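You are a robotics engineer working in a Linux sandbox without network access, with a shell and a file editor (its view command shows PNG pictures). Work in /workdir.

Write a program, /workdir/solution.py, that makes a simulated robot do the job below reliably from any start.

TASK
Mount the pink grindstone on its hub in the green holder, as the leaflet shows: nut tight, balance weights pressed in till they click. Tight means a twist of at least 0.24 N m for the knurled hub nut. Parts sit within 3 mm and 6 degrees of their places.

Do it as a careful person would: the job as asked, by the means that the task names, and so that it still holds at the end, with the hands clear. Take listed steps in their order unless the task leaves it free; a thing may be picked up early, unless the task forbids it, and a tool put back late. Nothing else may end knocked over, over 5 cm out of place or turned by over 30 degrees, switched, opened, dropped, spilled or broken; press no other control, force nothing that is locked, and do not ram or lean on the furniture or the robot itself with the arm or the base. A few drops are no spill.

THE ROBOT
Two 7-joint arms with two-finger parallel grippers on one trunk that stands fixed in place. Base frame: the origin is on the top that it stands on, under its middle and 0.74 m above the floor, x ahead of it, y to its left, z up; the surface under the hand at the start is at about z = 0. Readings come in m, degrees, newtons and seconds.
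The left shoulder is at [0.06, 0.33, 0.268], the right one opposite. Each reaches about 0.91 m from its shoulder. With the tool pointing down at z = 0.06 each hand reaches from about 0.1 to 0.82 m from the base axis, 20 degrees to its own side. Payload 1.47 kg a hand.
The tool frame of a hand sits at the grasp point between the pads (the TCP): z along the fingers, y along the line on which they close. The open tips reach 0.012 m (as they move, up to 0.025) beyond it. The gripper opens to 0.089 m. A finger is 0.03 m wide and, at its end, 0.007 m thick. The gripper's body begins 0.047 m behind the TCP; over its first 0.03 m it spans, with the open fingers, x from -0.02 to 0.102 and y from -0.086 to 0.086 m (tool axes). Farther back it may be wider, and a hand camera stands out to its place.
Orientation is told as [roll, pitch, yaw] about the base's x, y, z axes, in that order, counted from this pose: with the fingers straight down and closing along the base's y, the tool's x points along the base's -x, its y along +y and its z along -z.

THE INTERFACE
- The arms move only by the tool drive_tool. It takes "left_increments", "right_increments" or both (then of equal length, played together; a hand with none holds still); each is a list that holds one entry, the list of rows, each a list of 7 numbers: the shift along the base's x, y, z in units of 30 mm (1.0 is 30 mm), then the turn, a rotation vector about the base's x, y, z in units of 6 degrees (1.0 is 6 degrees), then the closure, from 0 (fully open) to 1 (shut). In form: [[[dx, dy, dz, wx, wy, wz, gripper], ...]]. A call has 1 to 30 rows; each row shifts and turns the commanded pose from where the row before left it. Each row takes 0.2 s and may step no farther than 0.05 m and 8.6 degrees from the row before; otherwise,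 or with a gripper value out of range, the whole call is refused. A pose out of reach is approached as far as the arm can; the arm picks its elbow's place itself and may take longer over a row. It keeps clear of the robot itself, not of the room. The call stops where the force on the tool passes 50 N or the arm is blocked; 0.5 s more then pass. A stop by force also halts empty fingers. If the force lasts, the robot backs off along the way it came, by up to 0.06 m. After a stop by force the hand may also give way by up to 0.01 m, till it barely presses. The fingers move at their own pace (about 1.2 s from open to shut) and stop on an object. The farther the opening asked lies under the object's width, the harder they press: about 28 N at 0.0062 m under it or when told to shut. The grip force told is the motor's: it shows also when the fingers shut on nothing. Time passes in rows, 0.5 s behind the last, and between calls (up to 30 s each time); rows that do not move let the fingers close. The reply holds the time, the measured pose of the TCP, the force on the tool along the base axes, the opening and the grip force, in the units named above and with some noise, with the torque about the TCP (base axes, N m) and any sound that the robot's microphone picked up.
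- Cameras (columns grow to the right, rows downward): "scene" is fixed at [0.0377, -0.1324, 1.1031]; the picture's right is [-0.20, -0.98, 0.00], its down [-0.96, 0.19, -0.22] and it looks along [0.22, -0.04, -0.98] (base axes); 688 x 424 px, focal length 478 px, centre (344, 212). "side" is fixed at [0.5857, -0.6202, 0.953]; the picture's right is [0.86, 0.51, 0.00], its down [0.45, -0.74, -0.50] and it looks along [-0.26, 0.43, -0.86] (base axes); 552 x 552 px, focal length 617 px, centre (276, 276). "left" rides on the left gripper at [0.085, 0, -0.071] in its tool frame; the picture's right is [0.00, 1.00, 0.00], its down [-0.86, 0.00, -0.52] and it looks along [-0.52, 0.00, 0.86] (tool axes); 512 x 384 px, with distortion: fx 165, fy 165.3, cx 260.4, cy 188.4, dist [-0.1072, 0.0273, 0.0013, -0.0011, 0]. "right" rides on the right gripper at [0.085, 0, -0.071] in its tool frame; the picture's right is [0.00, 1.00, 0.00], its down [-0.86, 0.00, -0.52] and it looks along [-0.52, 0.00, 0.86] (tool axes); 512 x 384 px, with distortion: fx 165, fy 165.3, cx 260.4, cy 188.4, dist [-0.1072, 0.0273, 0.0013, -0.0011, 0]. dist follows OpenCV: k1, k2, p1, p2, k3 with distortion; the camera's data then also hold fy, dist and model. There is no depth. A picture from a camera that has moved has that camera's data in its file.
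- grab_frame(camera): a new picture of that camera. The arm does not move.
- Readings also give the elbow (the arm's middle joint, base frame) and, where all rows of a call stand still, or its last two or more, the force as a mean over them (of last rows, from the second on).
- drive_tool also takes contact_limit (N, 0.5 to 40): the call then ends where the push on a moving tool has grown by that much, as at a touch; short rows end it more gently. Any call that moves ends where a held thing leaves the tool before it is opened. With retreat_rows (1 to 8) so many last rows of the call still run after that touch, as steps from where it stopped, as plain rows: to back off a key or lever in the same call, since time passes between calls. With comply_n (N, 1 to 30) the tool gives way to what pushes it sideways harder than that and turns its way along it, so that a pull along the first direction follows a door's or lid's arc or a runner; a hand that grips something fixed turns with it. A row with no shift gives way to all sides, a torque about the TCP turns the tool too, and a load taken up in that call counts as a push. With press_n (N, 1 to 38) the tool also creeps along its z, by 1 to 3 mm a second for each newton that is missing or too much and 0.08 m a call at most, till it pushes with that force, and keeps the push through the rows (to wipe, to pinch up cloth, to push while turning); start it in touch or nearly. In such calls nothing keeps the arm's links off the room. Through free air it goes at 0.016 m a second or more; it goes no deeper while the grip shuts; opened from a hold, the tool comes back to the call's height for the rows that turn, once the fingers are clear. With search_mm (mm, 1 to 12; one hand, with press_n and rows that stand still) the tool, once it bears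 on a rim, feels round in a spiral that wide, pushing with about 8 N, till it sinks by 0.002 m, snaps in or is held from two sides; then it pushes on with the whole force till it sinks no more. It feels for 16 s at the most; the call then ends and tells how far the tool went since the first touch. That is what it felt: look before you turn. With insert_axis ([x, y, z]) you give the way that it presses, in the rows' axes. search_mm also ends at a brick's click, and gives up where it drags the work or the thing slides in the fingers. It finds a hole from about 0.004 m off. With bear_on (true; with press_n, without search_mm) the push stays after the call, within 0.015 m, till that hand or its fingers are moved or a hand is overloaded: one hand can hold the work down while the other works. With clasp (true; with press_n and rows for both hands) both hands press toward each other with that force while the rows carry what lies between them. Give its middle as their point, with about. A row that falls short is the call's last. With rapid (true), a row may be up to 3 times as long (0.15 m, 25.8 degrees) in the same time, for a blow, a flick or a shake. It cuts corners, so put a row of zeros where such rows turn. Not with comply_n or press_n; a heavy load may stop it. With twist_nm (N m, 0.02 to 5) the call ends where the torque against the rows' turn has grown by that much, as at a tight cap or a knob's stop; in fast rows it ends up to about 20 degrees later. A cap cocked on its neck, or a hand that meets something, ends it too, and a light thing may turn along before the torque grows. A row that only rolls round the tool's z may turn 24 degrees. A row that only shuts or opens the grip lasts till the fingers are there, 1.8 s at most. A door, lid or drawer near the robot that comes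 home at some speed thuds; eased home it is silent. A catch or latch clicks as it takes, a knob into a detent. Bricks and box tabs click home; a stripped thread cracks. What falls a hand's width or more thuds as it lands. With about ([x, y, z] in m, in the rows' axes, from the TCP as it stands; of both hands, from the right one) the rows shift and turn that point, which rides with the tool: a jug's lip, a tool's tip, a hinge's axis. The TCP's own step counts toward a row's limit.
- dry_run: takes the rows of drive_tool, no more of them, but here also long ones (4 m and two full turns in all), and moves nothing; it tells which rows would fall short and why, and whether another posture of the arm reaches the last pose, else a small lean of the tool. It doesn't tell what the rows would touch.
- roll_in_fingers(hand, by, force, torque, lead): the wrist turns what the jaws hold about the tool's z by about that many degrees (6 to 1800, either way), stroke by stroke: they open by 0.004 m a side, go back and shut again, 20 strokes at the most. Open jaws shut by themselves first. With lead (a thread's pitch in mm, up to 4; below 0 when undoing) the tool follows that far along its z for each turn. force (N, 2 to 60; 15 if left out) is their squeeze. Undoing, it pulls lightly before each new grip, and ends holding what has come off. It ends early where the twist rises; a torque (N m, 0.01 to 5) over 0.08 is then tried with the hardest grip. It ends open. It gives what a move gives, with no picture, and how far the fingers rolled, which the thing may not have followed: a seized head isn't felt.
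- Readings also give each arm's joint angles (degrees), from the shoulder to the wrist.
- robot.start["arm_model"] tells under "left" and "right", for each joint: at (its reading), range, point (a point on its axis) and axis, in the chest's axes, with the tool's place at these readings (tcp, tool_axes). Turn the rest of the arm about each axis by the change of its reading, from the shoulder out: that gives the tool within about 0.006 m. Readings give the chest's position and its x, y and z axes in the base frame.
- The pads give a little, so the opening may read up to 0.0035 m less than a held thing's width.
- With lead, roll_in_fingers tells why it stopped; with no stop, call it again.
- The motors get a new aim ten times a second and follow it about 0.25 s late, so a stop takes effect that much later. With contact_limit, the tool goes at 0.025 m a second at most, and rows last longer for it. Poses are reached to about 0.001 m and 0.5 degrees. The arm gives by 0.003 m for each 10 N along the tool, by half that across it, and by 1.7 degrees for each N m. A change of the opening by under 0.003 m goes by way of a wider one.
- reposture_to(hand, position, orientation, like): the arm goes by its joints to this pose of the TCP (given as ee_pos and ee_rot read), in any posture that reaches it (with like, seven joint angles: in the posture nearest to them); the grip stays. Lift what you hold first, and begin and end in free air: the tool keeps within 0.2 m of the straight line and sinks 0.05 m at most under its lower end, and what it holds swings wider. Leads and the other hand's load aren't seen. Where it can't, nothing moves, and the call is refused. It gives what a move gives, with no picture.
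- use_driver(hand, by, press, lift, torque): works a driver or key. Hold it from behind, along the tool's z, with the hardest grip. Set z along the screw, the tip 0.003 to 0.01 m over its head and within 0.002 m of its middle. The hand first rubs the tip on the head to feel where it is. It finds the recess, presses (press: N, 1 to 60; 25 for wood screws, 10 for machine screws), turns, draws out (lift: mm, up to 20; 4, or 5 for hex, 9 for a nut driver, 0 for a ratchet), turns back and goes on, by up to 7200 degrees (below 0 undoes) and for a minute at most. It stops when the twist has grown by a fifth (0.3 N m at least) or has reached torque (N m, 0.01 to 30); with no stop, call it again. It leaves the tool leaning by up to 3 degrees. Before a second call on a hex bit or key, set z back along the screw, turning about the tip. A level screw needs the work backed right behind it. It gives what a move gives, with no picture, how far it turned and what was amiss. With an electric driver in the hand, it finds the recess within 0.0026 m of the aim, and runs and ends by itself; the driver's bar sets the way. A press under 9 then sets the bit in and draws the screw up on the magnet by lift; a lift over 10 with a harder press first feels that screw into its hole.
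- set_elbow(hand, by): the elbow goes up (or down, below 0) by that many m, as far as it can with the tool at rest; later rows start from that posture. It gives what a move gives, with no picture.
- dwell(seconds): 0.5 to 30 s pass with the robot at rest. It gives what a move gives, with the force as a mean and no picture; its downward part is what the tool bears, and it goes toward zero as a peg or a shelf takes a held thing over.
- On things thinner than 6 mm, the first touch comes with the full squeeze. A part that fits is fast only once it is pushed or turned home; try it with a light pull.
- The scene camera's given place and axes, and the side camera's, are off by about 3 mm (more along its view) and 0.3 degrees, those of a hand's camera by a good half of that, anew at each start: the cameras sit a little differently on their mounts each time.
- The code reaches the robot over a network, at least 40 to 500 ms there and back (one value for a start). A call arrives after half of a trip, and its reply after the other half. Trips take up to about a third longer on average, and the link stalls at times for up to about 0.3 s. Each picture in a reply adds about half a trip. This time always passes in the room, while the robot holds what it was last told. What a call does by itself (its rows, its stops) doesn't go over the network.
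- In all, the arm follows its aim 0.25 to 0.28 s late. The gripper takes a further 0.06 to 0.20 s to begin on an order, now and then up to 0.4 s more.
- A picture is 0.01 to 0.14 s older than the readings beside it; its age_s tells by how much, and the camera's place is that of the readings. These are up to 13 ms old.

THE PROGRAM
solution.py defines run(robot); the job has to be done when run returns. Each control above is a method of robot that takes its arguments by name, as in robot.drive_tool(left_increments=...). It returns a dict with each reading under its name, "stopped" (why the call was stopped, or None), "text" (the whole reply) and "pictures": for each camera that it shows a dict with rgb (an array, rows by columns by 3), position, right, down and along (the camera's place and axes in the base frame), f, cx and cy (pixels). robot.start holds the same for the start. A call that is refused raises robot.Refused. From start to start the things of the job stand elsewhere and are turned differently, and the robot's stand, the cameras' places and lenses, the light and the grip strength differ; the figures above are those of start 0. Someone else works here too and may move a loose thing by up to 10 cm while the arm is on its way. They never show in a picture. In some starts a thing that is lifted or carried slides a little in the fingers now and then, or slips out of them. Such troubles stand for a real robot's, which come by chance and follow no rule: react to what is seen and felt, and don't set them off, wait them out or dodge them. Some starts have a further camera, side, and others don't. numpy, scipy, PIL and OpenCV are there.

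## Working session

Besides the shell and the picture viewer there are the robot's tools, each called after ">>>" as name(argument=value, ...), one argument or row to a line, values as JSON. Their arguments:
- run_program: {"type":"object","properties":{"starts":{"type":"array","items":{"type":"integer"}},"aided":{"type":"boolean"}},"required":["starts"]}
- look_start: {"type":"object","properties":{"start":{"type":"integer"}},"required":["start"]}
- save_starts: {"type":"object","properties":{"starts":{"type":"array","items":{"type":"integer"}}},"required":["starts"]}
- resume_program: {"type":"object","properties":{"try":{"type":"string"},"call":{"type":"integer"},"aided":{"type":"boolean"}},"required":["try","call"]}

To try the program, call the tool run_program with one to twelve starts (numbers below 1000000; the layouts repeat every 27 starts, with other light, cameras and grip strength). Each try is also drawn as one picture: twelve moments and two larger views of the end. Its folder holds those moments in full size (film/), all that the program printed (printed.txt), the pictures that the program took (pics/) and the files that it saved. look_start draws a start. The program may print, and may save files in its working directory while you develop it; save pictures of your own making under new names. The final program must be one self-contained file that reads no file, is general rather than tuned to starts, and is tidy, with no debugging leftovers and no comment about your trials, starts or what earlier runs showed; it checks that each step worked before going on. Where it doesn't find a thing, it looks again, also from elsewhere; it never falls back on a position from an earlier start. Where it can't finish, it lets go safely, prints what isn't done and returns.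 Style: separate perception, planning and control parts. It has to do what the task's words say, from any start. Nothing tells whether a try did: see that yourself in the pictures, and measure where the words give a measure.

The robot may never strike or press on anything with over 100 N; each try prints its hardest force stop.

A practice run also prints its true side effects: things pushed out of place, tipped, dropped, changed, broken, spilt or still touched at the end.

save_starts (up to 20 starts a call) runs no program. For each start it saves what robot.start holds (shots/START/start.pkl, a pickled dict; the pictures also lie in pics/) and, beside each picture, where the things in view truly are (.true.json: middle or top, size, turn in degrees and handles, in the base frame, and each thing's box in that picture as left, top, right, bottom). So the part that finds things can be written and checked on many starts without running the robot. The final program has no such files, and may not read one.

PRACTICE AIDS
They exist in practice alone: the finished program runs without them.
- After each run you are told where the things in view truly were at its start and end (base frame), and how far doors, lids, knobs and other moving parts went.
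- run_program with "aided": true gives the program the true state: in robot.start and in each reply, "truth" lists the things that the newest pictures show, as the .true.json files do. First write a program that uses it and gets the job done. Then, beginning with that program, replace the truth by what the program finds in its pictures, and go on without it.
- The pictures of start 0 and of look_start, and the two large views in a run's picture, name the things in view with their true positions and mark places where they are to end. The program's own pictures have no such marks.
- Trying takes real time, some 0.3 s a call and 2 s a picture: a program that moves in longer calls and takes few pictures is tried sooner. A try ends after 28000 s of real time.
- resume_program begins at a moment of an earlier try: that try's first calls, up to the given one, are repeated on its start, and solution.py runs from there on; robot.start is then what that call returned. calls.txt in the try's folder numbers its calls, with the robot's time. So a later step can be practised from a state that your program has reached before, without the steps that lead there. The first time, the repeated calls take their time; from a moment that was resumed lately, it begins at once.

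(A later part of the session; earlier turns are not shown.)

```bash
cd /workdir; cat src/p4_find*
```

```text
LEVEL = np.eye(3)[:2]
LEAST_SUPPORT = {"stone": 0.45, "blotter": 0.5, "flange": 0.42, "hub": 0.33, "nut": 0.4, "weight": 0.45}
SURE_SUPPORT = {"stone": 0.6, "blotter": 0.76, "flange": 0.65, "hub": 0.55, "nut": 0.62, "weight": 0.8}
# How a fallen part may lean on the holder or the stack: its low edge's height, its lean, its distance from their axis.
PROPPED_IN_SOCKET = ((0.036, 45, -0.005), (0.036, 58, 0.004), (0.036, 71, 0.012), (0.036, 84, 0.019))
PROPPED_ON_PLATE = ((0.004, 33, 0.056), (PLATE_TOP, 49, 0.048), (PLATE_TOP, 65, 0.038))
PROPPED_ON_STONE = ((UPPER_BLOTTER_SEAT, 18, 0.033), (UPPER_BLOTTER_SEAT, 31, 0.026), (UPPER_BLOTTER_SEAT, 43, 0.016))


def best_views(views, point):
    """The hand cameras' views that show a point best."""
    shown = [view for view in views
             if view.camera in HANDS and view.sees(point[None])[0] and unit(view.origin - point)[2] > 0.45]
    return sorted(shown, key=lambda view: view.pixel_size(point) / unit(view.origin - point)[2])[:3]


def share_in_sight(views, part):
    """How much of a part the best of the views would show, if it were where it is thought to be."""
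    points = part_spheres(part)[::5, :3]
    return max((in_sight(view, points, part.kind).mean() for view in best_views(views, part.middle)), default=0.0)


def leaning(part, step, most):
    """The part as it is, and turned about its middle in all directions by whole steps."""
    vectors = sorted(lattice(*[spaced(-most, most, step)] * 2) @ LEVEL, key=np.linalg.norm)
    rotations = turn([vector for vector in vectors if np.linalg.norm(vector) < most + 1])
    return [part.moved(rotation, part.middle - rotation @ part.middle) for rotation in rotations]


def resting_poses(kind, point, lean, step=15.0):
    """A part that rests with a lean and its middle over a point, in directions that lie a step apart."""
    shape = SHAPES[kind]
    axes = turn(lean * heading(np.arange(0.0, 360.0, step if lean % 180 else 360.0))) @ UP
    return [Part(kind, point + shape.rest_height(lean) * UP - shape.height / 2 * axis * [1, 1, 0], axis)
            for axis in axes]


def fit_resting(views, poses, reach):
    """The pose, near the given ones and on their level, that the pictures show; and how clearly."""
    views = best_views(views, poses[0].middle)
    return fit_part(views, poses, LEVEL, reach, [UP]) if views else (poses[0], 0.0)


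def fit_fallen(views, kind, point):
    """The pose of a part that has toppled near a point, or else lies there aslant on something; and how clearly."""
    shape, views = SHAPES[kind], best_views(views, point)
    if shape.toppled:
        poses = [pose for lean in shape.toppled for pose in resting_poses(kind, point, lean)]
        return fit_resting(views, poses, 0.007 + 0.15 * shape.height)
    poses = [pose for height in (0.003, 0.011, 0.019, 0.027)
             for pose in leaning(Part(kind, point * [1, 1, 0] + height * UP), 13, 39) if -0.004 < pose.ground]
    return fit_part(views, poses, np.eye(3), 0.01, LEVEL) if len(views) > 1 else (poses[0], 0.0)


def find_propped(bench, views, kind):
    """A part that leans on the holder or the stack, after a measure of how sure that is; if there is one."""
    origin = bench.holder.origin
    views = best_views(views, origin + COLLAR_TOP * UP)
    props = PROPPED_ON_STONE if bench.stack("stone") else PROPPED_IN_SOCKET if kind == "hub" else PROPPED_ON_PLATE
    poses = [pose.moved(np.eye(3), aside * heading(azimuth(pose.axis)))
             for height, lean, aside in props for pose in resting_poses(kind, origin + height * UP, lean)]
    part, support = fit_part(views, poses, np.eye(3), 0.01, LEVEL) if len(views) > 1 else (None, 0.0)
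    return [(support, part)] if support > 0.8 * SURE_SUPPORT[kind] else []


def find_parts(bench, chart, kind, allowed):
    """The parts of a kind that rest where that is allowed, each after a measure of how sure that is."""
    peaks, found = [], []
    for height, level in bench.levels(kind, chart.points):
        score = np.max([chart.match(name, lift=height) for name in (kind, "lying " + kind) if name in PATTERNS], axis=0)
        peaks += [(point + height * UP, value) for point, value in chart.peaks(np.where(allowed & level, score, -1))]
    for rank, (point, value) in enumerate(sorted(peaks, key=lambda peak: -peak[1])[:14]):
        enough = 1.2 * (SURE_SUPPORT if rank < COUNTS[kind] + 4 else LEAST_SUPPORT)[kind] + 0.05
        sure = [part for sureness, part in found if sureness > enough]
        if len(sure) >= bench.unmounted(kind):
            break
        if any(level_gap(part.middle, point) < part.shape.radius for part in sure):
            continue
        part, support = fit_resting(chart.views, [Part(kind, point)], 0.009)
        if support < SURE_SUPPORT[kind] or (kind == "blotter" and bench.surveyed):
            fallen, more = fit_fallen(chart.views, kind, point)
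            part, support = (fallen, more - 0.04) if more - 0.04 > support else (part, support)
        if support > LEAST_SUPPORT[kind] and share_in_sight(chart.views, part) > 0.5:
            found.append((support + 0.3 * value, part))
    return found


def find_fixtures(bench, views):
    chart = Chart(views, *bench.bounds(), 0.003)
    allowed, any_yaw = bench.covers(chart.points, 0.06), np.arange(0.0, 180.0, 6.0)
    yaws = {"crate": bench.holder.yaw + np.array([0, 90]), "block": any_yaw, "board": any_yaw}
    found = {name: chart.best_place(name, yaws[name], allowed) for name in yaws}
    return {name: place for name, (place, score) in found.items() if score > 0.3}


def is_distinct(part, sureness, found, bench):
    """Whether a find is not merely something found already, mounted, fixed, or known to be of another kind."""
    rivals = [known for known in bench.loose() if known.kind != part.kind and sureness < SURE_SUPPORT[part.kind] + 0.1]
    fixed = [known for known in bench.stack() + bench.phantoms if known.kind == part.kind]
    within = bench.stack("flange") if part.kind == "weight" else []
    return (all(level_gap(part.middle, known.middle) > 0.011 for known in found)
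            and all(level_gap(part.middle, known.middle) > known.shape.radius + 0.003 for known in within)
            and all(level_gap(part.middle, known.middle) > 0.025 for known in rivals)
            and all(np.linalg.norm(part.middle - known.middle) > 0.009 for known in fixed))


def find_loose_parts(bench, views, low, high):
    """The parts that the views show within a rectangle, as many as are still to be mounted."""
    chart = Chart(views, low, high, 0.002)
    allowed, parts = bench.open_at(chart.points), []
    for kind in sorted(COUNTS, key=bench.misses, reverse=True):
        wanted = len(parts) + bench.unmounted(kind)
        found = find_parts(bench, chart, kind, allowed)
        if kind in ("hub", "blotter", "flange") and bench.surveyed and bench.misses(kind):
            found += find_propped(bench, views, kind)
        for sureness, part in sorted(found, key=lambda entry: -entry[0]):
            if len(parts) < wanted and bench.open_at(part.middle) and is_distinct(part, sureness, parts, bench):
                parts.append(part)
                allowed &= level_gap(chart.points, part.middle) > min(part.shape.radius + 0.004, 0.045)
                for view in views if kind == "stone" else ():
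                    view.screens = view.screens + [part]
    return parts


def fit_held(views, part, closing):
    """A part between fingers that close along the given line, after it may have slid down in them."""
    slides = [UP, 0.15 * closing]
    _, unmoved = fit_part(views, [part], 0.2 * np.array(slides), 0.004)
    slid, support = fit_part(views, [part.moved(np.eye(3), -0.006 * UP)], slides, 0.007)
    return (slid, support) if support > unmoved + 0.05 else (part, unmoved)


def fit_stacked(views, kind, origin, heights):
    """The pose of a part on or near the holder's axis: upright at one of the heights, or caught at a slant."""
    fits = [fit_part(views, [Part(kind, origin + height * UP) for height in heights], np.eye(3), 0.008, LEVEL)]
    if fits[0][1] < SURE_SUPPORT[kind]:
        caught = {"hub": COLLAR_TOP, "nut": STUD_TOP}.get(kind, SPIGOT_TOP) - 0.003
        slanted = [pose for height in (caught, caught - 0.008)
                   for pose in leaning(Part(kind, origin + height * UP), 10, 40 if kind == "blotter" else 30)]
        fits.append(fit_part(views, slanted, np.eye(3), 0.008, LEVEL))
    return max(fits, key=lambda fit: fit[1])


def find_holes(views, flange):
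    """The middles of the flange's three holes, and how clearly they show."""
    angles, around = np.arange(0.0, 120.0, 0.5), heading(np.arange(0.0, 360.0, 20.0))
    middles = flange.foot + flange.shape.height * UP + HOLE_CIRCLE * heading(angles[:, None] + [0, 120, 240])
    points = middles[:, :, None] + np.vstack([0.003 * around, 0.0038 * around])
    directions = np.broadcast_to(np.cross(UP, np.tile(around, (2, 1))), points.shape).reshape(-1, 3)
    points, total, count = points.reshape(-1, 3), 0.0, 1.0
    for view in views:
        seen = in_sight(view, points, "flange").reshape(len(angles), -1)
        total += (seen * edge_support(view, *edge_pixels(view, points, directions)).reshape(seen.shape)).sum(axis=1)
        count += seen.sum(axis=1)
    support = ndimage.gaussian_filter1d(total / count, 3, mode="wrap")
    return middles[support.argmax()], support.max() - np.median(support)
```

```bash
cd /workdir; cat src/p7_scout.py src/p8_job.py
```

```text
# ======================================================================================
# The job
# ======================================================================================

SURVEY_SIDES = {"left": (0.38, 0.2), "right": (-0.33, -0.17)}


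def find_bench(rig):
    """The holder and the leaflet, with the views that showed them."""
    cameras = list(rig.robot.start["pictures"])
    views = [rig.view(camera, picture) for camera, picture in rig.robot.start["pictures"].items()]
    for _ in range(4):
        holder = find_holder(views)
        leaflet = holder and find_leaflet(views, holder)
        if leaflet:
            holder.yaw = leaflet.yaw + wrap(holder.yaw - leaflet.yaw, 90)
            feet = [chain.shoulder - [plugs, 0, 0] for chain in rig.chains.values() for plugs in (0.0, 0.05)]
            return Bench(holder, leaflet, [np.zeros(3)] + feet), views
        for hand in HANDS:
            homeward = unit((rig.chains[hand].shoulder - rig.position(hand)) * [1, 1, 0])
            rig.shift(hand, 0.05 * homeward + 0.02 * UP, contact_limit=8)
        views += rig.look(*cameras)
    raise Trouble("no picture shows the holder and the leaflet")


class Scout:
    """Takes the cameras to where they show what is needed, and keeps the knowledge of the bench fresh."""

    def __init__(self, pilot):
        self.pilot, self.rig, self.planner, self.bench = pilot, pilot.rig, pilot.planner, pilot.planner.bench
        self.doubted = set()

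    def look(self, *cameras):
        views = self.rig.look(*cameras)
        for view in views:
            view.screens = list(self.bench.parts)
        return views

    def look_from(self, eyes, hands=HANDS, pitches=(5, 20), yaws=YAWS):
        """A view from one of the given places, if a hand gets to any."""
        stance = self.pilot.reach_any([stance for hand in hands for stance in self.planner.outlooks(
            hand, eyes, pitches, self.rig.opening(hand), yaws)])
        return self.look(stance.hand) if stance else []

    def look_over(self, hand, depth, side):
        """A view from high over a place in the holder's axes, or from nearer to the holder."""
        places = [[depth * (2 * share - 1), side * share, 0.27] for share in (1.0, 0.85, 0.7, 0.5)]
        return self.look_from(self.bench.holder.to_base(places), [hand])

    def survey(self, views):
        """Calibrates the hands' cameras on the holder and finds everything on the bench."""
        bench = self.bench
        for hand, sides in SURVEY_SIDES.items():
            for side in sides:
                views += self.look_over(hand, -0.04, side)
            views += self.circle_holder(hand)
        bench.holder, self.rig.mount_errors = calibrate(views, bench.holder)
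        for view in views:
            view.remount(self.rig.mount_errors.get(view.camera, np.zeros(6)))
        bench.leaflet = find_leaflet(views, bench.holder) or bench.leaflet
        bench.fixtures = find_fixtures(bench, views)
        bench.note(find_loose_parts(bench, views, *bench.bounds()))
        if any(map(bench.misses, COUNTS)):
            self.search_bench()
        bench.surveyed = True

    def circle_holder(self, hand):
        """Close views of the holder from four sides, in turn along the fingers and from straight above."""
        rotations, views = tool_rotation(0.0, YAWS), []
        wrists = np.copysign(1, self.rig.joints()[hand][6]) * np.array([135, 45, -45, -135])
        for wrist, aside in zip(wrists, (0.06, 0.0, 0.06, 0.0)):
            stances = self.planner.stances(
                hand, self.bench.holder.origin + 0.105 * UP - aside * rotations[:, :, 0], rotations, np.zeros(3),
                hand_boxes(FULL_OPENING, FULL_OPENING), self.planner.obstacles(), least=0.012)
            if self.pilot.reach_any([replace(stance, cost=abs(stance.joints[6] - wrist)) for stance in stances]):
                views += self.look(hand)
        return views

    def search_bench(self):
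        views = [view for hand, sides in SURVEY_SIDES.items() for side in (1.1 * sides[0], 0.6 * sides[1])
                 for depth in (-0.14, 0.08) for view in self.look_over(hand, depth, side)]
        self.bench.leaflet = find_leaflet(views + self.look("scene"), self.bench.holder) or self.bench.leaflet
        self.bench.note(find_loose_parts(self.bench, views, *self.bench.bounds()))

    def search_near(self, point):
        """Looks afresh, from three sides, at the bench around a point."""
        point, inward, views = point * [1, 1, 0], self.bench.holder.origin - point * [1, 1, 0], []
        for offset in 0.085 * heading(self.bench.holder.yaw + np.array([70.0, 180.0, 290.0])):
            views += self.look_from([point + offset + share * inward + 0.24 * UP for share in (0.0, 0.25, 0.5)])
        self.bench.note(find_loose_parts(self.bench, views, point - 0.18, point + 0.18))

    def search_for(self, kind, points):
        """Searches round one point after another, till no part of a kind is missing."""
        while points and self.bench.misses(kind):
            self.search_near(points[0])
            points = [point for point in points if level_gap(point, points[0]) > 0.13]

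    def lose(self, part):
        """Forgets a part that is not where it was thought to be; looks there, and on the way on which it slipped."""
        if part in self.bench.parts:
            self.bench.parts.remove(part)
        trail, self.pilot.trail = self.pilot.trail, []
        self.search_for(part.kind, [part.middle] + trail)

    def loose(self, kind):
        """The loose parts of a kind; at least one."""
        bench = self.bench
        if not bench.loose(kind):
            self.search_bench()
        if not bench.loose(kind):
            spots = lattice([-0.22, 0.0, 0.22], spaced(-0.44, 0.48, 0.23), [0.0])
            self.search_for(kind, list(bench.holder.to_base(sorted(spots, key=np.linalg.norm))))
        if not bench.loose(kind):
            spots, bench.phantoms = [part.middle for part in bench.phantoms], []
            self.search_for(kind, spots)
        if not bench.loose(kind):
            raise Trouble(f"no loose {kind} is to be seen in a pose from which it can be mounted")
        return bench.loose(kind)

    @staticmethod
    def confirm(part, views):
        """Makes a part's place more exact; false if the views show that it is not there."""
        seen, support = fit_resting(views, [part], 0.004)
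        if support < 0.75 * LEAST_SUPPORT[part.kind]:
            return share_in_sight(views, part) < 0.4
        part.foot, part.axis = seen.foot, seen.axis
        return True

    def expect(self, part, views):
        """Makes sure that a part and its neighbours are where they are thought to be, or else looks for them."""
        if not self.confirm(part, views):
            self.lose(part)
            raise Setback(f"the {part.kind} is no longer where it was seen")
        strays = [stray for stray in self.strayed(views, part.middle) if stray.kind not in self.doubted]
        if strays:
            self.doubted.add(strays[0].kind)
            self.search_near(strays[0].middle)
            raise Setback(f"a {strays[0].kind} nearby did not show where it was seen")

    def strayed(self, views, point):
        """The loose parts near a point that the views should show plainly, but do not."""
        return [part for part in self.bench.loose()
                if level_gap(part.middle, point) < 0.2 and share_in_sight(views, part) == 1
                and fit_resting(views, [part], 0.004)[1] < 0.6 * LEAST_SUPPORT[part.kind]]

    def circle_stack(self, count):
        """Close views of the stack from several sides, with the nearer hand."""
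        hand = min(HANDS, key=lambda hand: np.linalg.norm(self.rig.position(hand) - self.bench.holder.origin))
        views, first = [], azimuth(self.rig.rotation(hand)[:, 0])
        for bearing in first + np.arange(count) * 120.0:
            eyes = [self.bench.holder.origin + 0.05 * heading(bearing + swerve) + 0.225 * UP for swerve in (0, 35, -35)]
            views += self.look_from(eyes, [hand], (0,), bearing + np.array([180.0, 150.0, 210.0]))
        if len(views) < 2:
            views += self.look(hand)
        return views


ATTEMPTS = 9
NUT_TORQUES = (0.32, 0.28)
# The hands' push on the stone; one that lies on the fingers would ride up them if it were pushed harder.
CRADLE_FORCE, CLASP_FORCE = 5.0, 18.0
# How high and how slanted a seated part may look; one that is not seated stands higher than that.
SEAT_TOLERANCES = {"hub": (0.005, 6), "blotter": (0.003, 6), "stone": (0.003, 4), "flange": (0.003, 7),
                   "nut": (0.003, 9)}


class Handler:
    """Takes up, carries and sets down parts with one hand."""

    def __init__(self, scout):
        self.scout, self.pilot, self.rig = scout, scout.pilot, scout.rig
        self.planner, self.bench = scout.planner, scout.bench

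    def in_hand(self, hand):
        return self.pilot.held[hand].moved(self.rig.rotation(hand), self.rig.position(hand))

    def in_tool_axes(self, hand, part):
        return part.seen_from(self.rig.rotation(hand), self.rig.position(hand))

    def fetch(self, kind, seats):
        """Takes up a loose part of a kind so that it can go to one of the seats for its grip; gives the hand."""
        def onward(hand, held):
            return self.planner.placings(hand, held, seats(held))

        parts = self.scout.loose(kind)
        hand = self.take_up(parts, grips, onward)
        if hand is None:
            if not self.set_aside(parts[0], onward):
                self.nudge(parts[0])
            raise Setback(f"the {kind} first had to be moved to where there is more room")
        return hand

    def set_aside(self, part, onward=None):
        """Moves a loose part to a free spot on the bench, and as nearly upright as can be; tells whether it did."""
        planner = self.planner.supposing([part])
        for lean in sorted({0, 90, *part.shape.toppled}) if part.lying else (0,):
            places = planner.handy_places(part.kind, lean, onward)
            ways = partial(bench_grips, lean=lean) if part.lying else grips
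            if hand := self.take_up([part], ways, partial(planner.settings, places)):
                if not self.set_down(hand, places):
                    raise Setback(f"the {hand} arm finds no way to a free spot")
                return True
        return False

    def nudge(self, part):
        """Pushes a part that no grip gets at into the open with a fingertip, and looks for it afresh."""
        way, stances = self.planner.nudgings(part)
        if not part.on_stand and (stance := self.pilot.reach_any(stances)):
            rig, hand = self.rig, stance.hand
            self.scout.expect(part, self.scout.look(hand))
            rig.set_opening(hand, 0.0)
            rig.shift(hand, -(NUDGE_RISE + 0.002) * UP, contact_limit=3)
            rig.shift(hand, way, speed=0.01, press_n=2, insert_axis=[0, 0, -1], contact_limit=12)
            rig.move(hand, stance.position + way, speed=0.05)
            rig.set_opening(hand, part.shape.grip_width + JAW_ROOM)
        self.bench.phantoms.append(part)
        self.scout.lose(part)
        raise Setback(f"no hand could take up the {part.kind} at {part.middle.round(3)}")

    def turn_over(self, hand):
        """Lays aside a part that proves to be upside down in the hand, to be taken up the right way later."""
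        self.rig.shift(hand, (CARRY_HEIGHT - self.in_hand(hand).foot[2]) * UP, speed=0.02)
        self.pilot.held[hand] = held = self.pilot.held[hand].flipped()
        for lean in (90, 180):
            if self.set_down(hand, self.planner.handy_places(held.kind, lean)):
                return

    def set_down(self, hand, places):
        """Sets the held part down at one of the places on the bench; tells whether the hand got to any."""
        if not self.pilot.reach_any(self.planner.settings(places, hand, self.pilot.held[hand])):
            return False
        self.check_grip(hand)
        level = places[0][0].foot * UP
        self.rig.shift(hand, -backing(self.rig.rotation(hand), self.rise(hand, level) - 0.006), contact_limit=5)
        self.lower(hand, level, 3)
        part = self.release(hand)
        part.foot[2] = level[2]
        self.bench.parts.append(part)
        self.scout.expect(part, self.scout.look(hand))
        return True

    def take_up(self, parts, ways, onward):
        """Takes up the handiest of the parts; gives the hand, or None."""
        spoilt = []
        for _ in range(5):
            plans = [(part, *plan) for part in parts
                     if (plan := self.planner.picking(part, ways(part), onward, spoilt))]
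            if not plans:
                break
            part, stance, held = min(plans, key=lambda plan: plan[1].cost - 10 * plan[0].fallen)
            self.rig.set_opening(stance.hand, held.span + JAW_ROOM)
            if self.pilot.reach(stance) and self.grasp(part, stance, held):
                return stance.hand
            spoilt.append(stance)
        return None

    def grasp(self, part, stance, held):
        """Goes down to a part, grips it and comes back up; tells whether it is in the hand."""
        rig, hand, rotation = self.rig, stance.hand, stance.rotation
        self.scout.expect(part, self.scout.look(hand))
        if not rig.reaches({hand: (part.foot - rotation @ held.foot, rotation)}):
            return False
        aloft = backing(rotation, part.shape.height * abs(part.axis[2]) * 0.5 + 0.018)
        rig.move(hand, part.foot - rotation @ held.foot + aloft, rotation)
        views = self.scout.look(hand)
        if self.scout.confirm(part, views):
            position = part.foot - rotation @ held.foot
            rig.align(hand, position, rotation, speed=0.025, contact_limit=5)
            leeway = 0.008 if part.kind == "blotter" else 0.003
            if np.linalg.norm(rig.position(hand) - position) < leeway and self.grip(hand, part, held):
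                rig.shift(hand, LIFT_OFF * UP, speed=0.02)
                rig.move(hand, stance.position, rotation)
                self.pilot.check_hold(hand)
                return True
        rig.move(hand, stance.position, rotation)
        self.scout.expect(part, views)
        return False

    def grip(self, hand, part, held):
        """Closes the fingers on a part, lightly on card; tells whether they have it."""
        squeeze = 0.003 if part.kind == "blotter" else 0.009
        self.rig.set_opening(hand, held.span - squeeze)
        if self.rig.grip_force(hand) < 5:
            self.rig.set_opening(hand, self.rig.opening(hand) - squeeze)
        across, _, along = self.in_tool_axes(hand, part).foot
        self.pilot.held[hand] = replace(held, foot=np.array([across, held.foot[1], along]))
        if not self.pilot.holds(hand):
            self.pilot.held[hand] = None
            self.rig.set_opening(hand, held.span + JAW_ROOM)
            return False
        self.bench.parts.remove(part)
        return True
< truncated lines 295-432 >
....follow(paths)
            self.stone = Part("stone", np.mean([part.moved(rig.rotation(hand), rig.position(hand)).foot
                                                for part, hand in zip(held, HANDS)], axis=0))
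            if not stopped:
                return
            self.check_hold()
        raise Setback("the arms were stopped again and again while they carried the stone")

    def check_hold(self):
        """Renews the squeeze and measures how the stone lies between the hands."""
        felt = self.squeeze(3)
        guesses = [pose for sunk in (0.0, 0.004) for pose in leaning(self.stone.moved(np.eye(3), -sunk * UP), 5, 10)]
        stone, support = fit_part(self.scout.look(*HANDS), guesses, np.eye(3), 0.005, LEVEL)
        if support > 0.8 * LEAST_SUPPORT["stone"] and stone.foot[2] > self.stone.foot[2] - 0.008:
            self.stone = stone
        elif not felt:
            raise Setback("the stone is neither seen nor felt between the hands")

    def put_on(self):
        """Sets the lifted stone on the hub."""
        for height, speed in ((CRADLE_HEIGHT, 0.05), (STUD_TOP + 0.006, 0.02), (SPIGOT_TOP + 0.004, 0.02)):
            self.check_hold()
            self.bear(self.bench.holder.origin + height * UP, speed, swung=1.0)
        self.put_down(STONE_SEAT)

    def put_back(self):
        """Sets the stone down on the hub if it is over that, or else where it came from; gives it as last held."""
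        if level_gap(self.stone.foot, self.bench.holder.origin) < 0.01:
            return self.put_down(STONE_SEAT)
        if level_gap(self.stone.foot, self.source) > 0.004 and self.squeeze(4):
            with contextlib.suppress(Setback):
                self.bear(carried(self.source, CRADLE_HEIGHT), 0.03)
        return self.put_down(self.source[2])

    def put_down(self, height):
        """Lowers the stone till it bears on something, at a height at the latest; lets go and gives it as last held."""
        rig, stone, self.stone = self.rig, self.stone, None
        lowest = rig.position("left")[2] + height - 0.003 - stone.foot[2]
        apart = {hand: rig.position(hand) - (self.cradle.free_gap + 0.004) * self.inward(hand) for hand in HANDS}
        for _ in range(ATTEMPTS):
            stopped = rig.feel(HANDS, (lowest - rig.position("left")[2]) * UP, 8)
            if LOST_TOUCH not in (stopped or "") or rig.position("left")[2] < lowest + 0.006 or not self.squeeze(3):
                break
        self.part_hands(apart)
        self.raise_hands()
        return stone

    def part_hands(self, goals):
        """A move ends where the fingers lose touch, so it is repeated."""
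        for _ in range(4):
            ways = {hand: (goals[hand] - self.rig.position(hand)) * [1, 1, 0] for hand in HANDS}
            if max(map(np.linalg.norm, ways.values())) > 0.002:
                self.rig.move_both(ways, 0.01)

    def raise_hands(self):
        self.rig.move_both({hand: max(CRADLE_HEIGHT - self.rig.position(hand)[2], 0.005) * UP for hand in HANDS}, 0.06)


class Job:
    """The steps of the leaflet, each with a check of whether it worked."""

    def __init__(self, scout):
        self.scout, self.pilot, self.rig = scout, scout.pilot, scout.rig
        self.planner, self.bench = scout.planner, scout.bench
        self.handler, self.bearer = Handler(scout), StoneBearer(scout)
        self.failed_cradles, self.empty_holes, self.nut_is_tight = [], [], False

    def steps(self):
        """For each of STEP_NAMES, what is done and what tells whether it worked."""
        def blotter(seat):
            return partial(self.mount_blotter, seat), partial(self.inspect_ring, "blotter", seat)

        return [(self.mount_hub, partial(self.inspect, "hub", HUB_SEAT)),
                blotter(LOWER_BLOTTER_SEAT),
                (self.mount_stone, partial(self.inspect_ring, "stone", STONE_SEAT)),
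                blotter(UPPER_BLOTTER_SEAT),
                (self.mount_flange, partial(self.inspect_ring, "flange", FLANGE_SEAT)),
                (self.start_nut, partial(self.inspect, "nut", NUT_START)),
                (self.tighten_nut, self.inspect_nut),
                *[(self.mount_weight, self.inspect_weight)] * COUNTS["weight"]]

    def persist(self, act, check):
        """Repeats a step till its check is passed. A part that fell over the holder may be in its place."""
        for _ in range(ATTEMPTS):
            try:
                act()
            except Setback as setback:
                print(f"Setback: {setback}.")
                part = self.empty_hands()
                if part is None:
                    continue
                if level_gap(part.foot, self.bench.holder.origin) > 0.03:
                    self.scout.lose(part)
                    continue
            if check():
                return
        raise Trouble(f"{ATTEMPTS} attempts have failed")

    def empty_hands(self):
        """Sets down what is held; gives the part as it was last held, or None."""
        for hand in HANDS:
            if self.pilot.held[hand]:
                return self.handler.put_down(hand)
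        return self.bearer.put_back() if self.bearer.stone else None

    def stand_clear(self):
        self.empty_hands()
        for hand in HANDS:
            self.pilot.make_way(hand, spheres(self.bench.holder.origin + STUD_TOP * UP, 0.12))

    def on_axis(self, height):
        return lambda _: [(self.bench.holder.origin + height * UP, yaw) for yaw in YAWS]

    def in_holes(self, held):
        """The fingers stay on the weight's outer side."""
        flip = 180 * (held.middle[0] < 0)
        return [(hole, azimuth(hole - self.bench.holder.origin) + flip) for hole in self.empty_holes]

    def inspect(self, kind, seat):
        """Whether a part that was just let go sits at its height on the holder's axis."""
        origin, (most_rise, most_lean) = self.bench.holder.origin, SEAT_TOLERANCES[kind]
        part, support = fit_stacked(self.scout.circle_stack(2), kind, origin, spaced(seat, seat + 0.027, 0.003))
        if support < 0.8 * SURE_SUPPORT[kind]:
            self.scout.lose(part)
            return False
        if level_gap(part.foot, origin) < 0.003 and -0.006 < part.foot[2] - seat < most_rise and part.lean < most_lean:
            part = Part(kind, origin + seat * UP, mounted=True)
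        self.bench.parts.append(part)
        return part.mounted

    def inspect_ring(self, kind, seat):
        """As inspect, but a part that has caught on the spigot is first pushed down."""
        origin = self.bench.holder.origin
        if self.inspect(kind, seat):
            return True
        for part in self.bench.loose(kind):
            if level_gap(part.middle, origin) < 0.008:
                yaws = YAWS[np.abs(wrap(YAWS + 90 - azimuth(part.axis), 180)) < (40 if part.lean > 5 else 91)]
                self.handler.press(origin + (seat + part.shape.height) * UP, yaws, SHAPES["hub"].grip_width + 0.009,
                                   5 if kind == "blotter" else 10)
                self.bench.parts.remove(part)
                return self.inspect(kind, seat)
        return False

    def mount_hub(self):
        """The square foot is turned on the socket's rim till it drops in."""
        rig, handler, seats = self.rig, self.handler, self.on_axis(HUB_SEAT)
        if (hub := self.scout.loose("hub")[0]).lying and not handler.set_aside(hub):
            handler.nudge(hub)
        hand = handler.fetch("hub", seats)
        seat = handler.bring(hand, seats, COLLAR_TOP)
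        handler.lower(hand, seat, 5)
        angle = self.planner.swing(rig.stance(hand), seat, 100.0, rig.opening(hand))
        if handler.rise(hand, seat) > 0.004 and angle:
            turns = turn(np.outer(np.linspace(0, angle, MOST_ROWS + 1)[1:], UP))
            rig.follow({hand: (seat + turns @ (rig.position(hand) - seat), turns @ rig.rotation(hand))},
                       press_n=6, insert_axis=[0, 0, -1], twist_nm=0.15)
            rig.stand(hand, 10, press_n=6, insert_axis=[0, 0, -1])
        handler.release(hand)

    def mount_blotter(self, height):
        handler, seats = self.handler, self.on_axis(height)
        hand = handler.fetch("blotter", seats)
        handler.lower(hand, handler.bring(hand, seats, SPIGOT_TOP), 5)
        handler.release(hand)

    def clear_round_holder(self):
        """Moves away the loose parts that the mounted stone would make hard to get at."""
        if any(map(self.bench.misses, COUNTS)):
            self.scout.search_near(self.bench.holder.origin)
        for part in self.bench.loose():
            if part.kind != "stone" and not part.on_stand and level_gap(part.middle, self.bench.holder.origin) < 0.16:
                effort = self.planner.later_effort(part, grips(part))
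                if effort > 3.5 and not self.handler.set_aside(part) and effort == np.inf:
                    self.handler.nudge(part)

    def mount_stone(self):
        self.clear_round_holder()
        stone = self.scout.loose("stone")[0]
        cradle = self.planner.cradling(stone, self.failed_cradles)
        if cradle is None:
            nearest = sorted(self.bench.loose(), key=lambda part: level_gap(part.middle, stone.middle))[1:3]
            if not any(level_gap(part.middle, stone.middle) < 0.2 and self.handler.set_aside(part) for part in nearest):
                self.scout.lose(stone)
            raise Setback("there was no room for both hands beside the stone")
        if not self.bearer.take(stone, cradle):
            self.failed_cradles.append(cradle)
            raise Setback("the hands got no hold of the stone")
        self.bearer.put_on()

    def mount_flange(self):
        """A flange that has fallen may have landed with its holes down."""
        handler, seats = self.handler, self.on_axis(FLANGE_SEAT)
        hand = handler.fetch("flange", seats)
        seat = handler.bring(hand, seats, SPIGOT_TOP)
        if "flange" in self.pilot.slipped_kinds and find_holes(self.scout.look(hand), handler.in_hand(hand))[1] < 0.07:
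            handler.turn_over(hand)
            raise Setback("the flange showed no holes on top")
        handler.feel_in(hand, seat, 6)
        handler.release(hand)

    def start_nut(self):
        """Only the nut's foot takes the thread; a nut that slides over it is laid aside to be turned over."""
        handler, seats = self.handler, self.on_axis(NUT_START)
        hand = handler.fetch("nut", seats)
        seat = handler.bring(hand, seats, STUD_TOP)
        handler.feel_in(hand, seat, 5)
        if handler.rise(hand, seat) < -0.002:
            handler.lower(hand, seat - 0.004 * UP, 5)
        if handler.rise(hand, seat) < -0.0055:
            handler.turn_over(hand)
            raise Setback("the nut slid over the thread")
        handler.release(hand)

    def tighten_nut(self):
        """Rolls the nut down; the lesser torque is for fingers that slip before the greater one."""
        rig, nut = self.rig, self.bench.stack("nut")[0]
        held, _ = next(grips(nut))
        stance = self.pilot.reach_any([
            replace(stance, cost=stance.cost + abs(stance.joints[6]) / 200)
            for hand in HANDS for stance in self.planner.placings(hand, held, self.on_axis(NUT_SEAT)(held))])
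        if not stance:
            raise Trouble("no hand gets over the nut")
        hand = stance.hand
        rig.set_opening(hand, nut.shape.grip_width + JAW_ROOM)
        rig.align(hand, nut.foot - stance.rotation @ held.foot, stance.rotation, speed=0.025, contact_limit=5)
        self.nut_is_tight = any(rig.screw(hand, torque) for torque in NUT_TORQUES)
        nut.foot[2] = max((rig.position(hand) + rig.rotation(hand) @ held.foot)[2], NUT_SEAT)
        self.handler.withdraw(hand)

    def inspect_nut(self):
        """Whether the tight nut bears on the flange; the flange's holes are found in the same views."""
        views, nut = self.scout.circle_stack(3), self.bench.stack("nut")[0]
        seen, _ = fit_stacked(views, "nut", self.bench.holder.origin, spaced(NUT_SEAT, STUD_TOP, 0.003))
        nut.foot[2] = max(seen.foot[2], NUT_SEAT)
        holes, clearness = find_holes(views, self.bench.stack("flange")[0])
        self.empty_holes = list(holes * [1, 1, 0] + WEIGHT_SEAT * UP)
        return self.nut_is_tight and nut.foot[2] < NUT_SEAT + 0.0025 and clearness > 0.1

    def mount_weight(self):
        handler = self.handler
        self.rig.sounds.clear()
        hand = handler.fetch("weight", self.in_holes)
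        for search_mm in (3, 4, 5):
            seat = handler.bring(hand, self.in_holes, NUT_SEAT)
            if handler.feel_in(hand, seat, 10, search_mm) or self.rig.heard_click():
                break
            self.rig.shift(hand, (CARRY_HEIGHT - handler.in_hand(hand).foot[2]) * UP, speed=0.03)
        else:
            handler.lower(hand, seat, 5)
        handler.release(hand)

    def inspect_weight(self):
        """Whether a further weight stands in a hole and has clicked; it is pressed home if it has not yet."""
        views = self.scout.circle_stack(2)
        weights = [Part("weight", hole, mounted=True) for hole in self.empty_holes]
        supports = [fit_resting(views, [weight], 0.002)[1] for weight in weights]
        weight = weights[int(np.argmax(supports))]
        if not self.rig.heard_click() and not (max(supports) > LEAST_SUPPORT["weight"] and self.press_home(weight)):
            self.scout.lose(weight)
            return False
        if any("pop" in sound for sound in self.rig.sounds):
            for earlier in self.bench.stack("weight"):
                self.press_home(earlier)
        self.bench.parts.append(weight)
        del self.empty_holes[weights.index(weight)]
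        return True

    def press_home(self, weight):
        """Presses on a weight with shut fingertips that miss the nut; tells whether it clicked or is that deep."""
        outward = azimuth(weight.foot - self.bench.holder.origin)
        point = weight.foot + weight.shape.height * UP + 0.011 * heading(outward)
        for force in (14, 24):
            rise = self.handler.press(point, outward + np.array([0.0, 180.0]), 0.0, force)
            if self.rig.heard_click():
                return True
        return abs(rise) < 0.002


STEP_NAMES = ("hub into the holder", "first blotter on", "stone on", "second blotter on", "outer flange on",
              "nut on the stud", "nut tight", "first weight in", "second weight in", "third weight in")


def run(robot):
    job, done = None, 0
    try:
        rig = Rig(robot)
        bench, views = find_bench(rig)
        job = Job(Scout(Pilot(rig, Planner(rig.chains, bench))))
        job.scout.survey(views)
        for act, check in job.steps():
            job.persist(act, check)
            print(f"Done: {STEP_NAMES[done]}.")
            done += 1
    except (Trouble, robot.Refused) as trouble:
        print(f"Stopped: {trouble}. Not done: {', '.join(STEP_NAMES[done:])}.")
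    finally:
        if job:
            job.stand_clear()
```

```bash
cd /workdir; sed -n 1,330p src/p5_planning.py
```

```text
# ======================================================================================
# Planning: grips, postures and ways that keep clear of everything else
# ======================================================================================

YAWS = np.arange(0.0, 360.0, 15.0)
PITCHES = (0, 15, -15, 30, -30, 45, -45)
CARRY_HEIGHT = STUD_TOP + 0.022
CRADLE_HEIGHT = STUD_TOP + 0.038
JAW_ROOM = 0.014
LIFT_OFF = 0.008
MOST_MOVED = 0.14
NUDGE_RISE, NUDGE_WAY = 0.07, 0.055
CRADLE_PITCH = 33.0
# How high the fingertips may meet the stone (see Cradle), each with a cost.
CRADLE_TOUCHES = ((-0.009, 0.0), (-0.005, 1.0), (0.007, 4.5))
FIXTURE_SIZES = {"crate": (0.103, 0.15, 0.103, 0.014), "block": (0.0625, 0.017, 0.011, 0.003),
                 "board": (0.08, 0.03, 0.006, 0.003)}


def part_spheres(part):
    """Points all over a part."""
    points = []
    for radius, bottom, top in part.shape.sections:
        for circle in spaced(0, radius, 0.012)[1:]:
            around = heading(spaced(0, 360, np.degrees((0.004 if circle == radius else 0.012) / circle))[1:])
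            points += [around * circle + height * UP
                       for height in (spaced(bottom, top, 0.016) if circle == radius else [top])]
    return spheres(np.vstack(points) @ part.frame.T + part.foot, 0.0)


def stand_spheres(part):
    """The rest or the peg that a part lies on."""
    around = 0.026 * heading(YAWS) if part.kind == "stone" else 0.008 * heading(YAWS[::3])
    return spheres(part.foot + np.vstack([around - 0.008 * UP, 0.3 * around]), 0.008)


def slab_spheres(place, half_x, half_y, top, radius):
    step = max(0.008, 2 * radius)
    return spheres(place.to_base(lattice(spaced(-half_x, half_x, step), spaced(-half_y, half_y, step),
                                         spaced(0, top, 0.05)[1:])), radius)


@dataclass
class Bench:
    """All that is known of the bench; `phantoms` look like parts, but could be neither taken up nor moved."""
    holder: Place
    leaflet: Place
    posts: list
    parts: list = field(default_factory=list)
    fixtures: dict = field(default_factory=dict)
    stands: list = field(default_factory=list)
    phantoms: list = field(default_factory=list)
    surveyed: bool = False

    def loose(self, kind=None):
        return [part for part in self.parts if not part.mounted and kind in (None, part.kind)]

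    def stack(self, kind=None):
        return [part for part in self.parts if part.mounted and kind in (None, part.kind)]

    def unmounted(self, kind):
        return COUNTS[kind] - len(self.stack(kind))

    def misses(self, kind):
        return len(self.loose(kind)) < self.unmounted(kind)

    def beneath(self, part):
        """The mounted parts that a loose part lies on."""
        if level_gap(part.foot, self.holder.origin) < 0.012:
            return self.stack()
        return self.stack("stone") if part.lying and part.ground > STONE_SEAT else []

    def note(self, found):
        """Takes in newly seen loose parts; one too many of a kind counts only if it can be a known one, moved."""
        def gap(first, second):
            return level_gap(first.middle, second.middle) if first.kind == second.kind else np.inf

        unseen = [part for part in self.loose() if all(gap(part, new) > 0.012 for new in found)]
        found = sorted(found, key=lambda new: min((gap(part, new) for part in self.loose()), default=1.0) > 0.012)
        self.parts = self.stack() + unseen
        for new in found:
            if not self.misses(new.kind):
                moved = min(unseen, key=partial(gap, new), default=None)
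                if moved is None or gap(moved, new) > MOST_MOVED:
                    continue
                unseen.remove(moved)
                self.parts.remove(moved)
            self.parts.append(new)
            if abs(new.foot[2] - STAND_HEIGHTS.get(new.kind, np.inf)) < 0.002:
                stand = stand_spheres(new)
                self.stands = [old for old in self.stands if level_gap(old[0], stand[0]) > 0.005] + [stand]

    def bounds(self):
        corners = self.holder.to_base(lattice(BENCH_DEPTH, BENCH_WIDTH, [0.0]))
        return corners.min(axis=0), corners.max(axis=0)

    def open_at(self, points):
        """Where neither the leaflet nor the robot takes up the bench."""
        local = self.leaflet.to_local(points)
        free = self.covers(points, 0.02) & ((local[..., 0] < 0) | (np.abs(local[..., 1]) > LEAFLET_WIDTH / 2 + 0.01))
        for post in self.posts:
            free &= level_gap(points, post) > 0.078
        return free

    def levels(self, kind, points):
        """The heights at which a loose part may rest, each with where that is."""
        aside = level_gap(points, self.holder.origin)
        nearest = COLLAR_HALF if kind == "blotter" else PLATE_HALF
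        yield 0.0, np.abs(self.holder.to_local(points)[..., :2]).max(axis=-1) > nearest
        if kind in STAND_HEIGHTS:
            yield STAND_HEIGHTS[kind], aside > PLATE_HALF
        if self.stack("stone"):
            yield UPPER_BLOTTER_SEAT, (aside > SHAPES["flange"].radius + 0.004) & (aside < SHAPES["stone"].radius)

    def covers(self, points, margin):
        local = self.holder.to_local(points)
        return ((local[..., 0] > BENCH_DEPTH[0] + margin) & (local[..., 0] < BENCH_DEPTH[1] - margin)
                & (local[..., 1] > BENCH_WIDTH[0] + margin) & (local[..., 1] < BENCH_WIDTH[1] - margin))

    def wall_room(self, points):
        """Distance from the walls behind and to the right, and from the things on the next bench."""
        local = self.holder.to_local(points)
        return np.min([BENCH_DEPTH[1] - local[..., 0], local[..., 1] - BENCH_WIDTH[0],
                       BENCH_WIDTH[1] + 0.3 - local[..., 1]], axis=0)

    def obstacles(self, without=()):
        sheet = lattice(spaced(-LEAFLET_WIDTH / 2, LEAFLET_WIDTH / 2, 0.02), spaced(0, LEAFLET_LENGTH, 0.02))
        collar = slab_spheres(self.holder, COLLAR_HALF, COLLAR_HALF, COLLAR_TOP, 0.0)
        rows = [MAST, spheres(self.leaflet.to_base(leaflet_points(*sheet.T)), 0.014),
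                slab_spheres(self.holder, PLATE_HALF, PLATE_HALF, PLATE_TOP, 0.0),
                collar[level_gap(collar[:, :3], self.holder.origin) > 0.021],
                spheres(self.holder.to_base(lattice([-0.044, 0.044], [-0.044, 0.044], [PLATE_TOP])), 0.007)]
        rows += [slab_spheres(place, *FIXTURE_SIZES[name]) for name, place in self.fixtures.items()]
        if not self.surveyed:
            blanket = lattice(spaced(*BENCH_DEPTH, 0.04), spaced(*BENCH_WIDTH, 0.04), [0.055])
            rows.append(spheres(self.holder.to_base(blanket + np.outer(blanket[:, 0] > 0.2, 0.045 * UP)), 0.02))
        return np.vstack(rows + self.stands + [part_spheres(part) for part in self.parts if part not in without])


@dataclass
class Stance:
    """A pose of a hand in free air, with the arm's posture there."""
    hand: str
    position: np.ndarray
    rotation: np.ndarray
    joints: np.ndarray
    cost: float = 0.0


@dataclass
class Cradle:
    """How both hands hold the stone, which is too wide for one: the open fingers slope in towards it.

    `touch` is the height of the fingertips' corners over the stone's underside. Below zero the stone
    lies on the fingers; above zero, for where there is no room beneath, they clasp its side.
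    On the way to the holder the whole hold turns by `swing`.
    """
    opening: float
    touch: float
    bearings: dict
    swing: float = 0.0

    @property
    def half_angle(self):
        return np.degrees(np.arcsin(self.opening / SHAPES["stone"].grip_width))

    @property
    def underlap(self):
        return max(-self.touch, 0) * np.tan(np.radians(CRADLE_PITCH))

    @property
    def free_gap(self):
        return self.underlap + 0.005

    def pose(self, hand, foot, gap):
        """A hand's pose at `gap` from a stone."""
        bearing = self.bearings[hand]
        rotation = tool_rotation(CRADLE_PITCH, bearing)
        reach = SHAPES["stone"].radius * np.cos(np.radians(self.half_angle)) - self.underlap + gap
        corner = [FINGER_HALF, 0.0, tip_depth(self.opening)]
        return foot + reach * heading(bearing) + self.touch * UP - rotation @ corner, rotation


def carried(foot, height=CARRY_HEIGHT):
    """The point over a place at the height at which parts are carried."""
    return foot * [1, 1, 0] + height * UP


def backing(rotations, rise):
    """The way back along the fingers that raises the hand by so much."""
    return rotations[..., 2] * rise / np.minimum(rotations[..., 2:, 2], -0.4)


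def pitch_of(held):
    """The tool's pitch at which a held part is upright."""
    return np.degrees(np.arctan2(held.axis[0], -held.axis[2]))


def held_part(kind, pitch, across, height):
    """A part in the tool's axes: its axis meets the fingers' ends at `across`, at `height` over its foot."""
    axis, width = tool_rotation(pitch, 0.0).T @ UP, SHAPES[kind].grip_width
    return Part(kind, np.array([across, 0.0, tip_depth(width)]) - height * axis, axis, span=width)


def grips(part):
    """Ways to hold a part such that it can be mounted from there, each with a cost."""
    if part.kind == "weight":
        # Near the fingers' side, and leaning away from it: the nut stands right beside the hole.
        for lean, side in itertools.product((45, 35) if part.lying else (0, 15, 28, 40), (1, -1)):
            across = FINGER_HALF - 0.005 / np.cos(np.radians(lean))
            sink = (FINGER_HALF + across) * np.sin(np.radians(lean))
            height = 0.0125 if part.lying else max(0.0105, 0.002 + sink)
            yield held_part("weight", side * lean, side * across, height), 0 if part.lying else (lean / 22) ** 2
        return
    if part.kind == "nut" and part.lying:
        yield from ((held_part("nut", pitch, 0.0, 0.004), 0) for pitch in (45, -45, 35, -35))
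        return
    fallen_card = part.kind == "blotter" and part.fallen
    if fallen_card and part.lean < 8:
        # The pads ride over card that lies flat; the fingers' bare corners, which stand farther apart, catch its edge.
        for pitch, cost in ((55, 0.0), (45, 0.3), (35, 3.0), (-35, 3.0)):
            held = held_part("blotter", pitch, -np.sign(pitch) * FINGER_HALF, -0.0008)
            ahead = tool_rotation(pitch, 0.0).T @ [-0.0022 * np.sign(pitch), 0.0, 0.0]
            yield replace(held, foot=held.foot + ahead, span=held.span - 0.0015), cost
        return
    lowest = {"hub": 0.029, "flange": 0.0025, "nut": 0.005, "blotter": -min(0.004, part.foot[2] - 0.0003)}[part.kind]
    holds = [(pitch, -0.009 * np.clip(pitch / 30, -1, 1), (pitch / 25) ** 2) for pitch in PITCHES]
    holds += [(side * pitch, -side * 0.0105, 1.5) for pitch in (0, 15) for side in (1, -1) if fallen_card]
    for pitch, across, cost in holds:
        height = lowest + (FINGER_HALF - abs(across)) * np.sin(np.radians(abs(pitch)))
        yield held_part(part.kind, pitch, across, height), cost


def end_grips(part):
    """Ways to hold a lying part from end to end, near a corner of the fingers."""
    inset, length = 0.53 * part.shape.radius, part.shape.height
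    for side, end in itertools.product((1, -1), repeat=2):
        foot = np.array([side * (FINGER_HALF - inset), -end * length / 2, tip_depth(length) - inset])
        yield Part(part.kind, foot, np.array([0.0, end, 0.0]), span=length), 2.5


def section_grips(part, section, lean):
    """Ways to hold a toppled part across one of its sections, such that it can be set down with the given lean."""
    shape, across = part.shape, spaced(-0.0105, 0.0105, 0.0015)[:, None]
    radius, bottom, top = section
    middle, tip = (bottom + top) / 2, tip_depth(2 * radius)
    # The fingers' corners stay over the bench in both poses, and over a wider section beneath.
    floors = [(rest, shape.rest_height(rest) + middle * np.cos(np.radians(rest))) for rest in (part.lean, lean)]
    leans, rooms = np.transpose(floors + [(0.0, middle - bottom - 0.002)] * (radius < shape.radius))
    for slant, side in itertools.product(PITCHES, (1, -1)):
        pitch = side * ((part.lean + lean) / 2 + slant)
        tilts = np.radians(pitch - side * leans)
        camera_heights = rooms + CAMERA_IN_TOOL[0] * np.sin(tilts) + (tip - CAMERA_IN_TOOL[2]) * np.cos(tilts)
        if np.cos(tilts).min() < 0.3 or camera_heights[:2].min() < 0.03:
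            continue
        sinks = FINGER_HALF * np.abs(np.sin(tilts)) + across * np.sin(tilts)
        depths = np.minimum(((rooms - 0.0015 - sinks) / np.cos(tilts)).min(axis=1), 0.008)
        best, axis = np.argmax(depths - 0.1 * np.abs(across[:, 0])), tool_rotation(pitch, 0.0).T @ UP
        if depths[best] > -0.2 * (top - bottom):
            foot = np.array([across[best, 0], 0.0, tip - depths[best]]) - middle * axis
            yield Part(part.kind, foot, axis, span=2 * radius), (slant / 25) ** 2 - 400 * min(depths[best], 0)


def bench_grips(part, lean):
    """Ways to hold a toppled part, only to set it down elsewhere with the given lean."""
    if lean == round(part.lean) == 90:
        yield from end_grips(part)
    for section in sorted({part.shape.sections[part.shape.gripped], max(part.shape.sections)}):
        yield from section_grips(part, section, lean)


def pick_rotations(part, held):
    """Tool axes with which a part that lies as it does comes to be held in the given way."""
    if abs(held.axis[1]) > 0.7:
        return np.array([tool_rotation(pitch, azimuth(part.axis * held.axis[1]) - 90) for pitch in PITCHES])
    yaws = azimuth(part.axis) + np.array([0.0, 180.0] if part.lying else [0.0, 180.0, 15.0, 195.0, -15.0, 165.0])
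    return part.frame @ tool_rotation(pitch_of(held), yaws if 10 < part.lean < 170 else YAWS)


def crowding(clearance, least=0.002):
    """The cost of passing close to something."""
    return np.where(clearance < least, np.inf, 3 * np.exp(-np.maximum(clearance - least, 0) / 0.005))


class Planner:
    def __init__(self, chains, bench):
        self.chains, self.bench = chains, bench
        self.columns = np.vstack([chain.column for chain in chains.values()])

    def supposing(self, gone, come=()):
        """A planner for the bench as it will be when some parts have gone from it and others have come."""
        parts = [part for part in self.bench.parts if part not in gone] + list(come)
        return Planner(self.chains, replace(self.bench, parts=parts))

    def obstacles(self, without=()):
        return np.vstack([self.bench.obstacles(without), self.columns])

    def obstacles_round_stack(self):
        obstacles = self.obstacles([part for part in self.bench.parts
                                    if level_gap(part.middle, self.bench.holder.origin) < 0.03])
        return obstacles[level_gap(obstacles[:, :3], self.bench.holder.origin) > 0.045]

    def arm_spheres(self, hand, joints):
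        """Spheres that hold an arm and its hand in all the given postures."""
        chain = self.chains[hand]
        tcp, tool, _, _ = chain.forward(joints)
        rows = [spheres(tcp + tool @ centre, radius) for centre, radius in (
            ([0, 0, -0.01], 0.06), ([0, 0, -0.08], 0.085), ([0, 0, -0.15], 0.06), (CAMERA_IN_TOOL, 0.045))]
        return np.vstack(rows + [chain.links(joints).reshape(-1, 4)])

    def clearance(self, hand, positions, rotations, joints, boxes, obstacles, held=None):
        """For each pose, the least distance of arm, hand and held part from the obstacles."""
        centres, halves = boxes.mean(axis=1), (boxes[:, 1] - boxes[:, 0]) / 2
        chain = self.chains[hand]
        apart = np.vstack([obstacles[level_gap(obstacles[:, :3], chain.shoulder) > 0.001],
                           spheres(self.chains[other(hand)].shoulder + np.outer([0.05, 0.2], UP), 0.14)])
        least = []
        for position, rotation, links in zip(positions, rotations, chain.links(joints)):
            local = (obstacles[:, :3] - position) @ rotation
            near = np.linalg.norm(local - [0, 0, -0.09], axis=1) - obstacles[:, 3] < 0.23
            local, radii = local[near], obstacles[near, 3]
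            beyond = np.abs(local[:, None] - centres) - halves
            gaps = [np.linalg.norm(np.maximum(beyond, 0), axis=2).min(axis=1) - radii,
                    sphere_gaps(links, apart), self.bench.wall_room(links[:, :3]) - links[:, 3],
                    self.bench.wall_room(centres @ rotation.T + position) - 0.05]
            floors = position[2] + centres @ rotation[2] - halves @ np.abs(rotation[2])
            may_touch = (boxes[:, 0, 2] > -0.035) & (floors > -0.0015)
            gaps.append(floors + 0.05 * may_touch)
```

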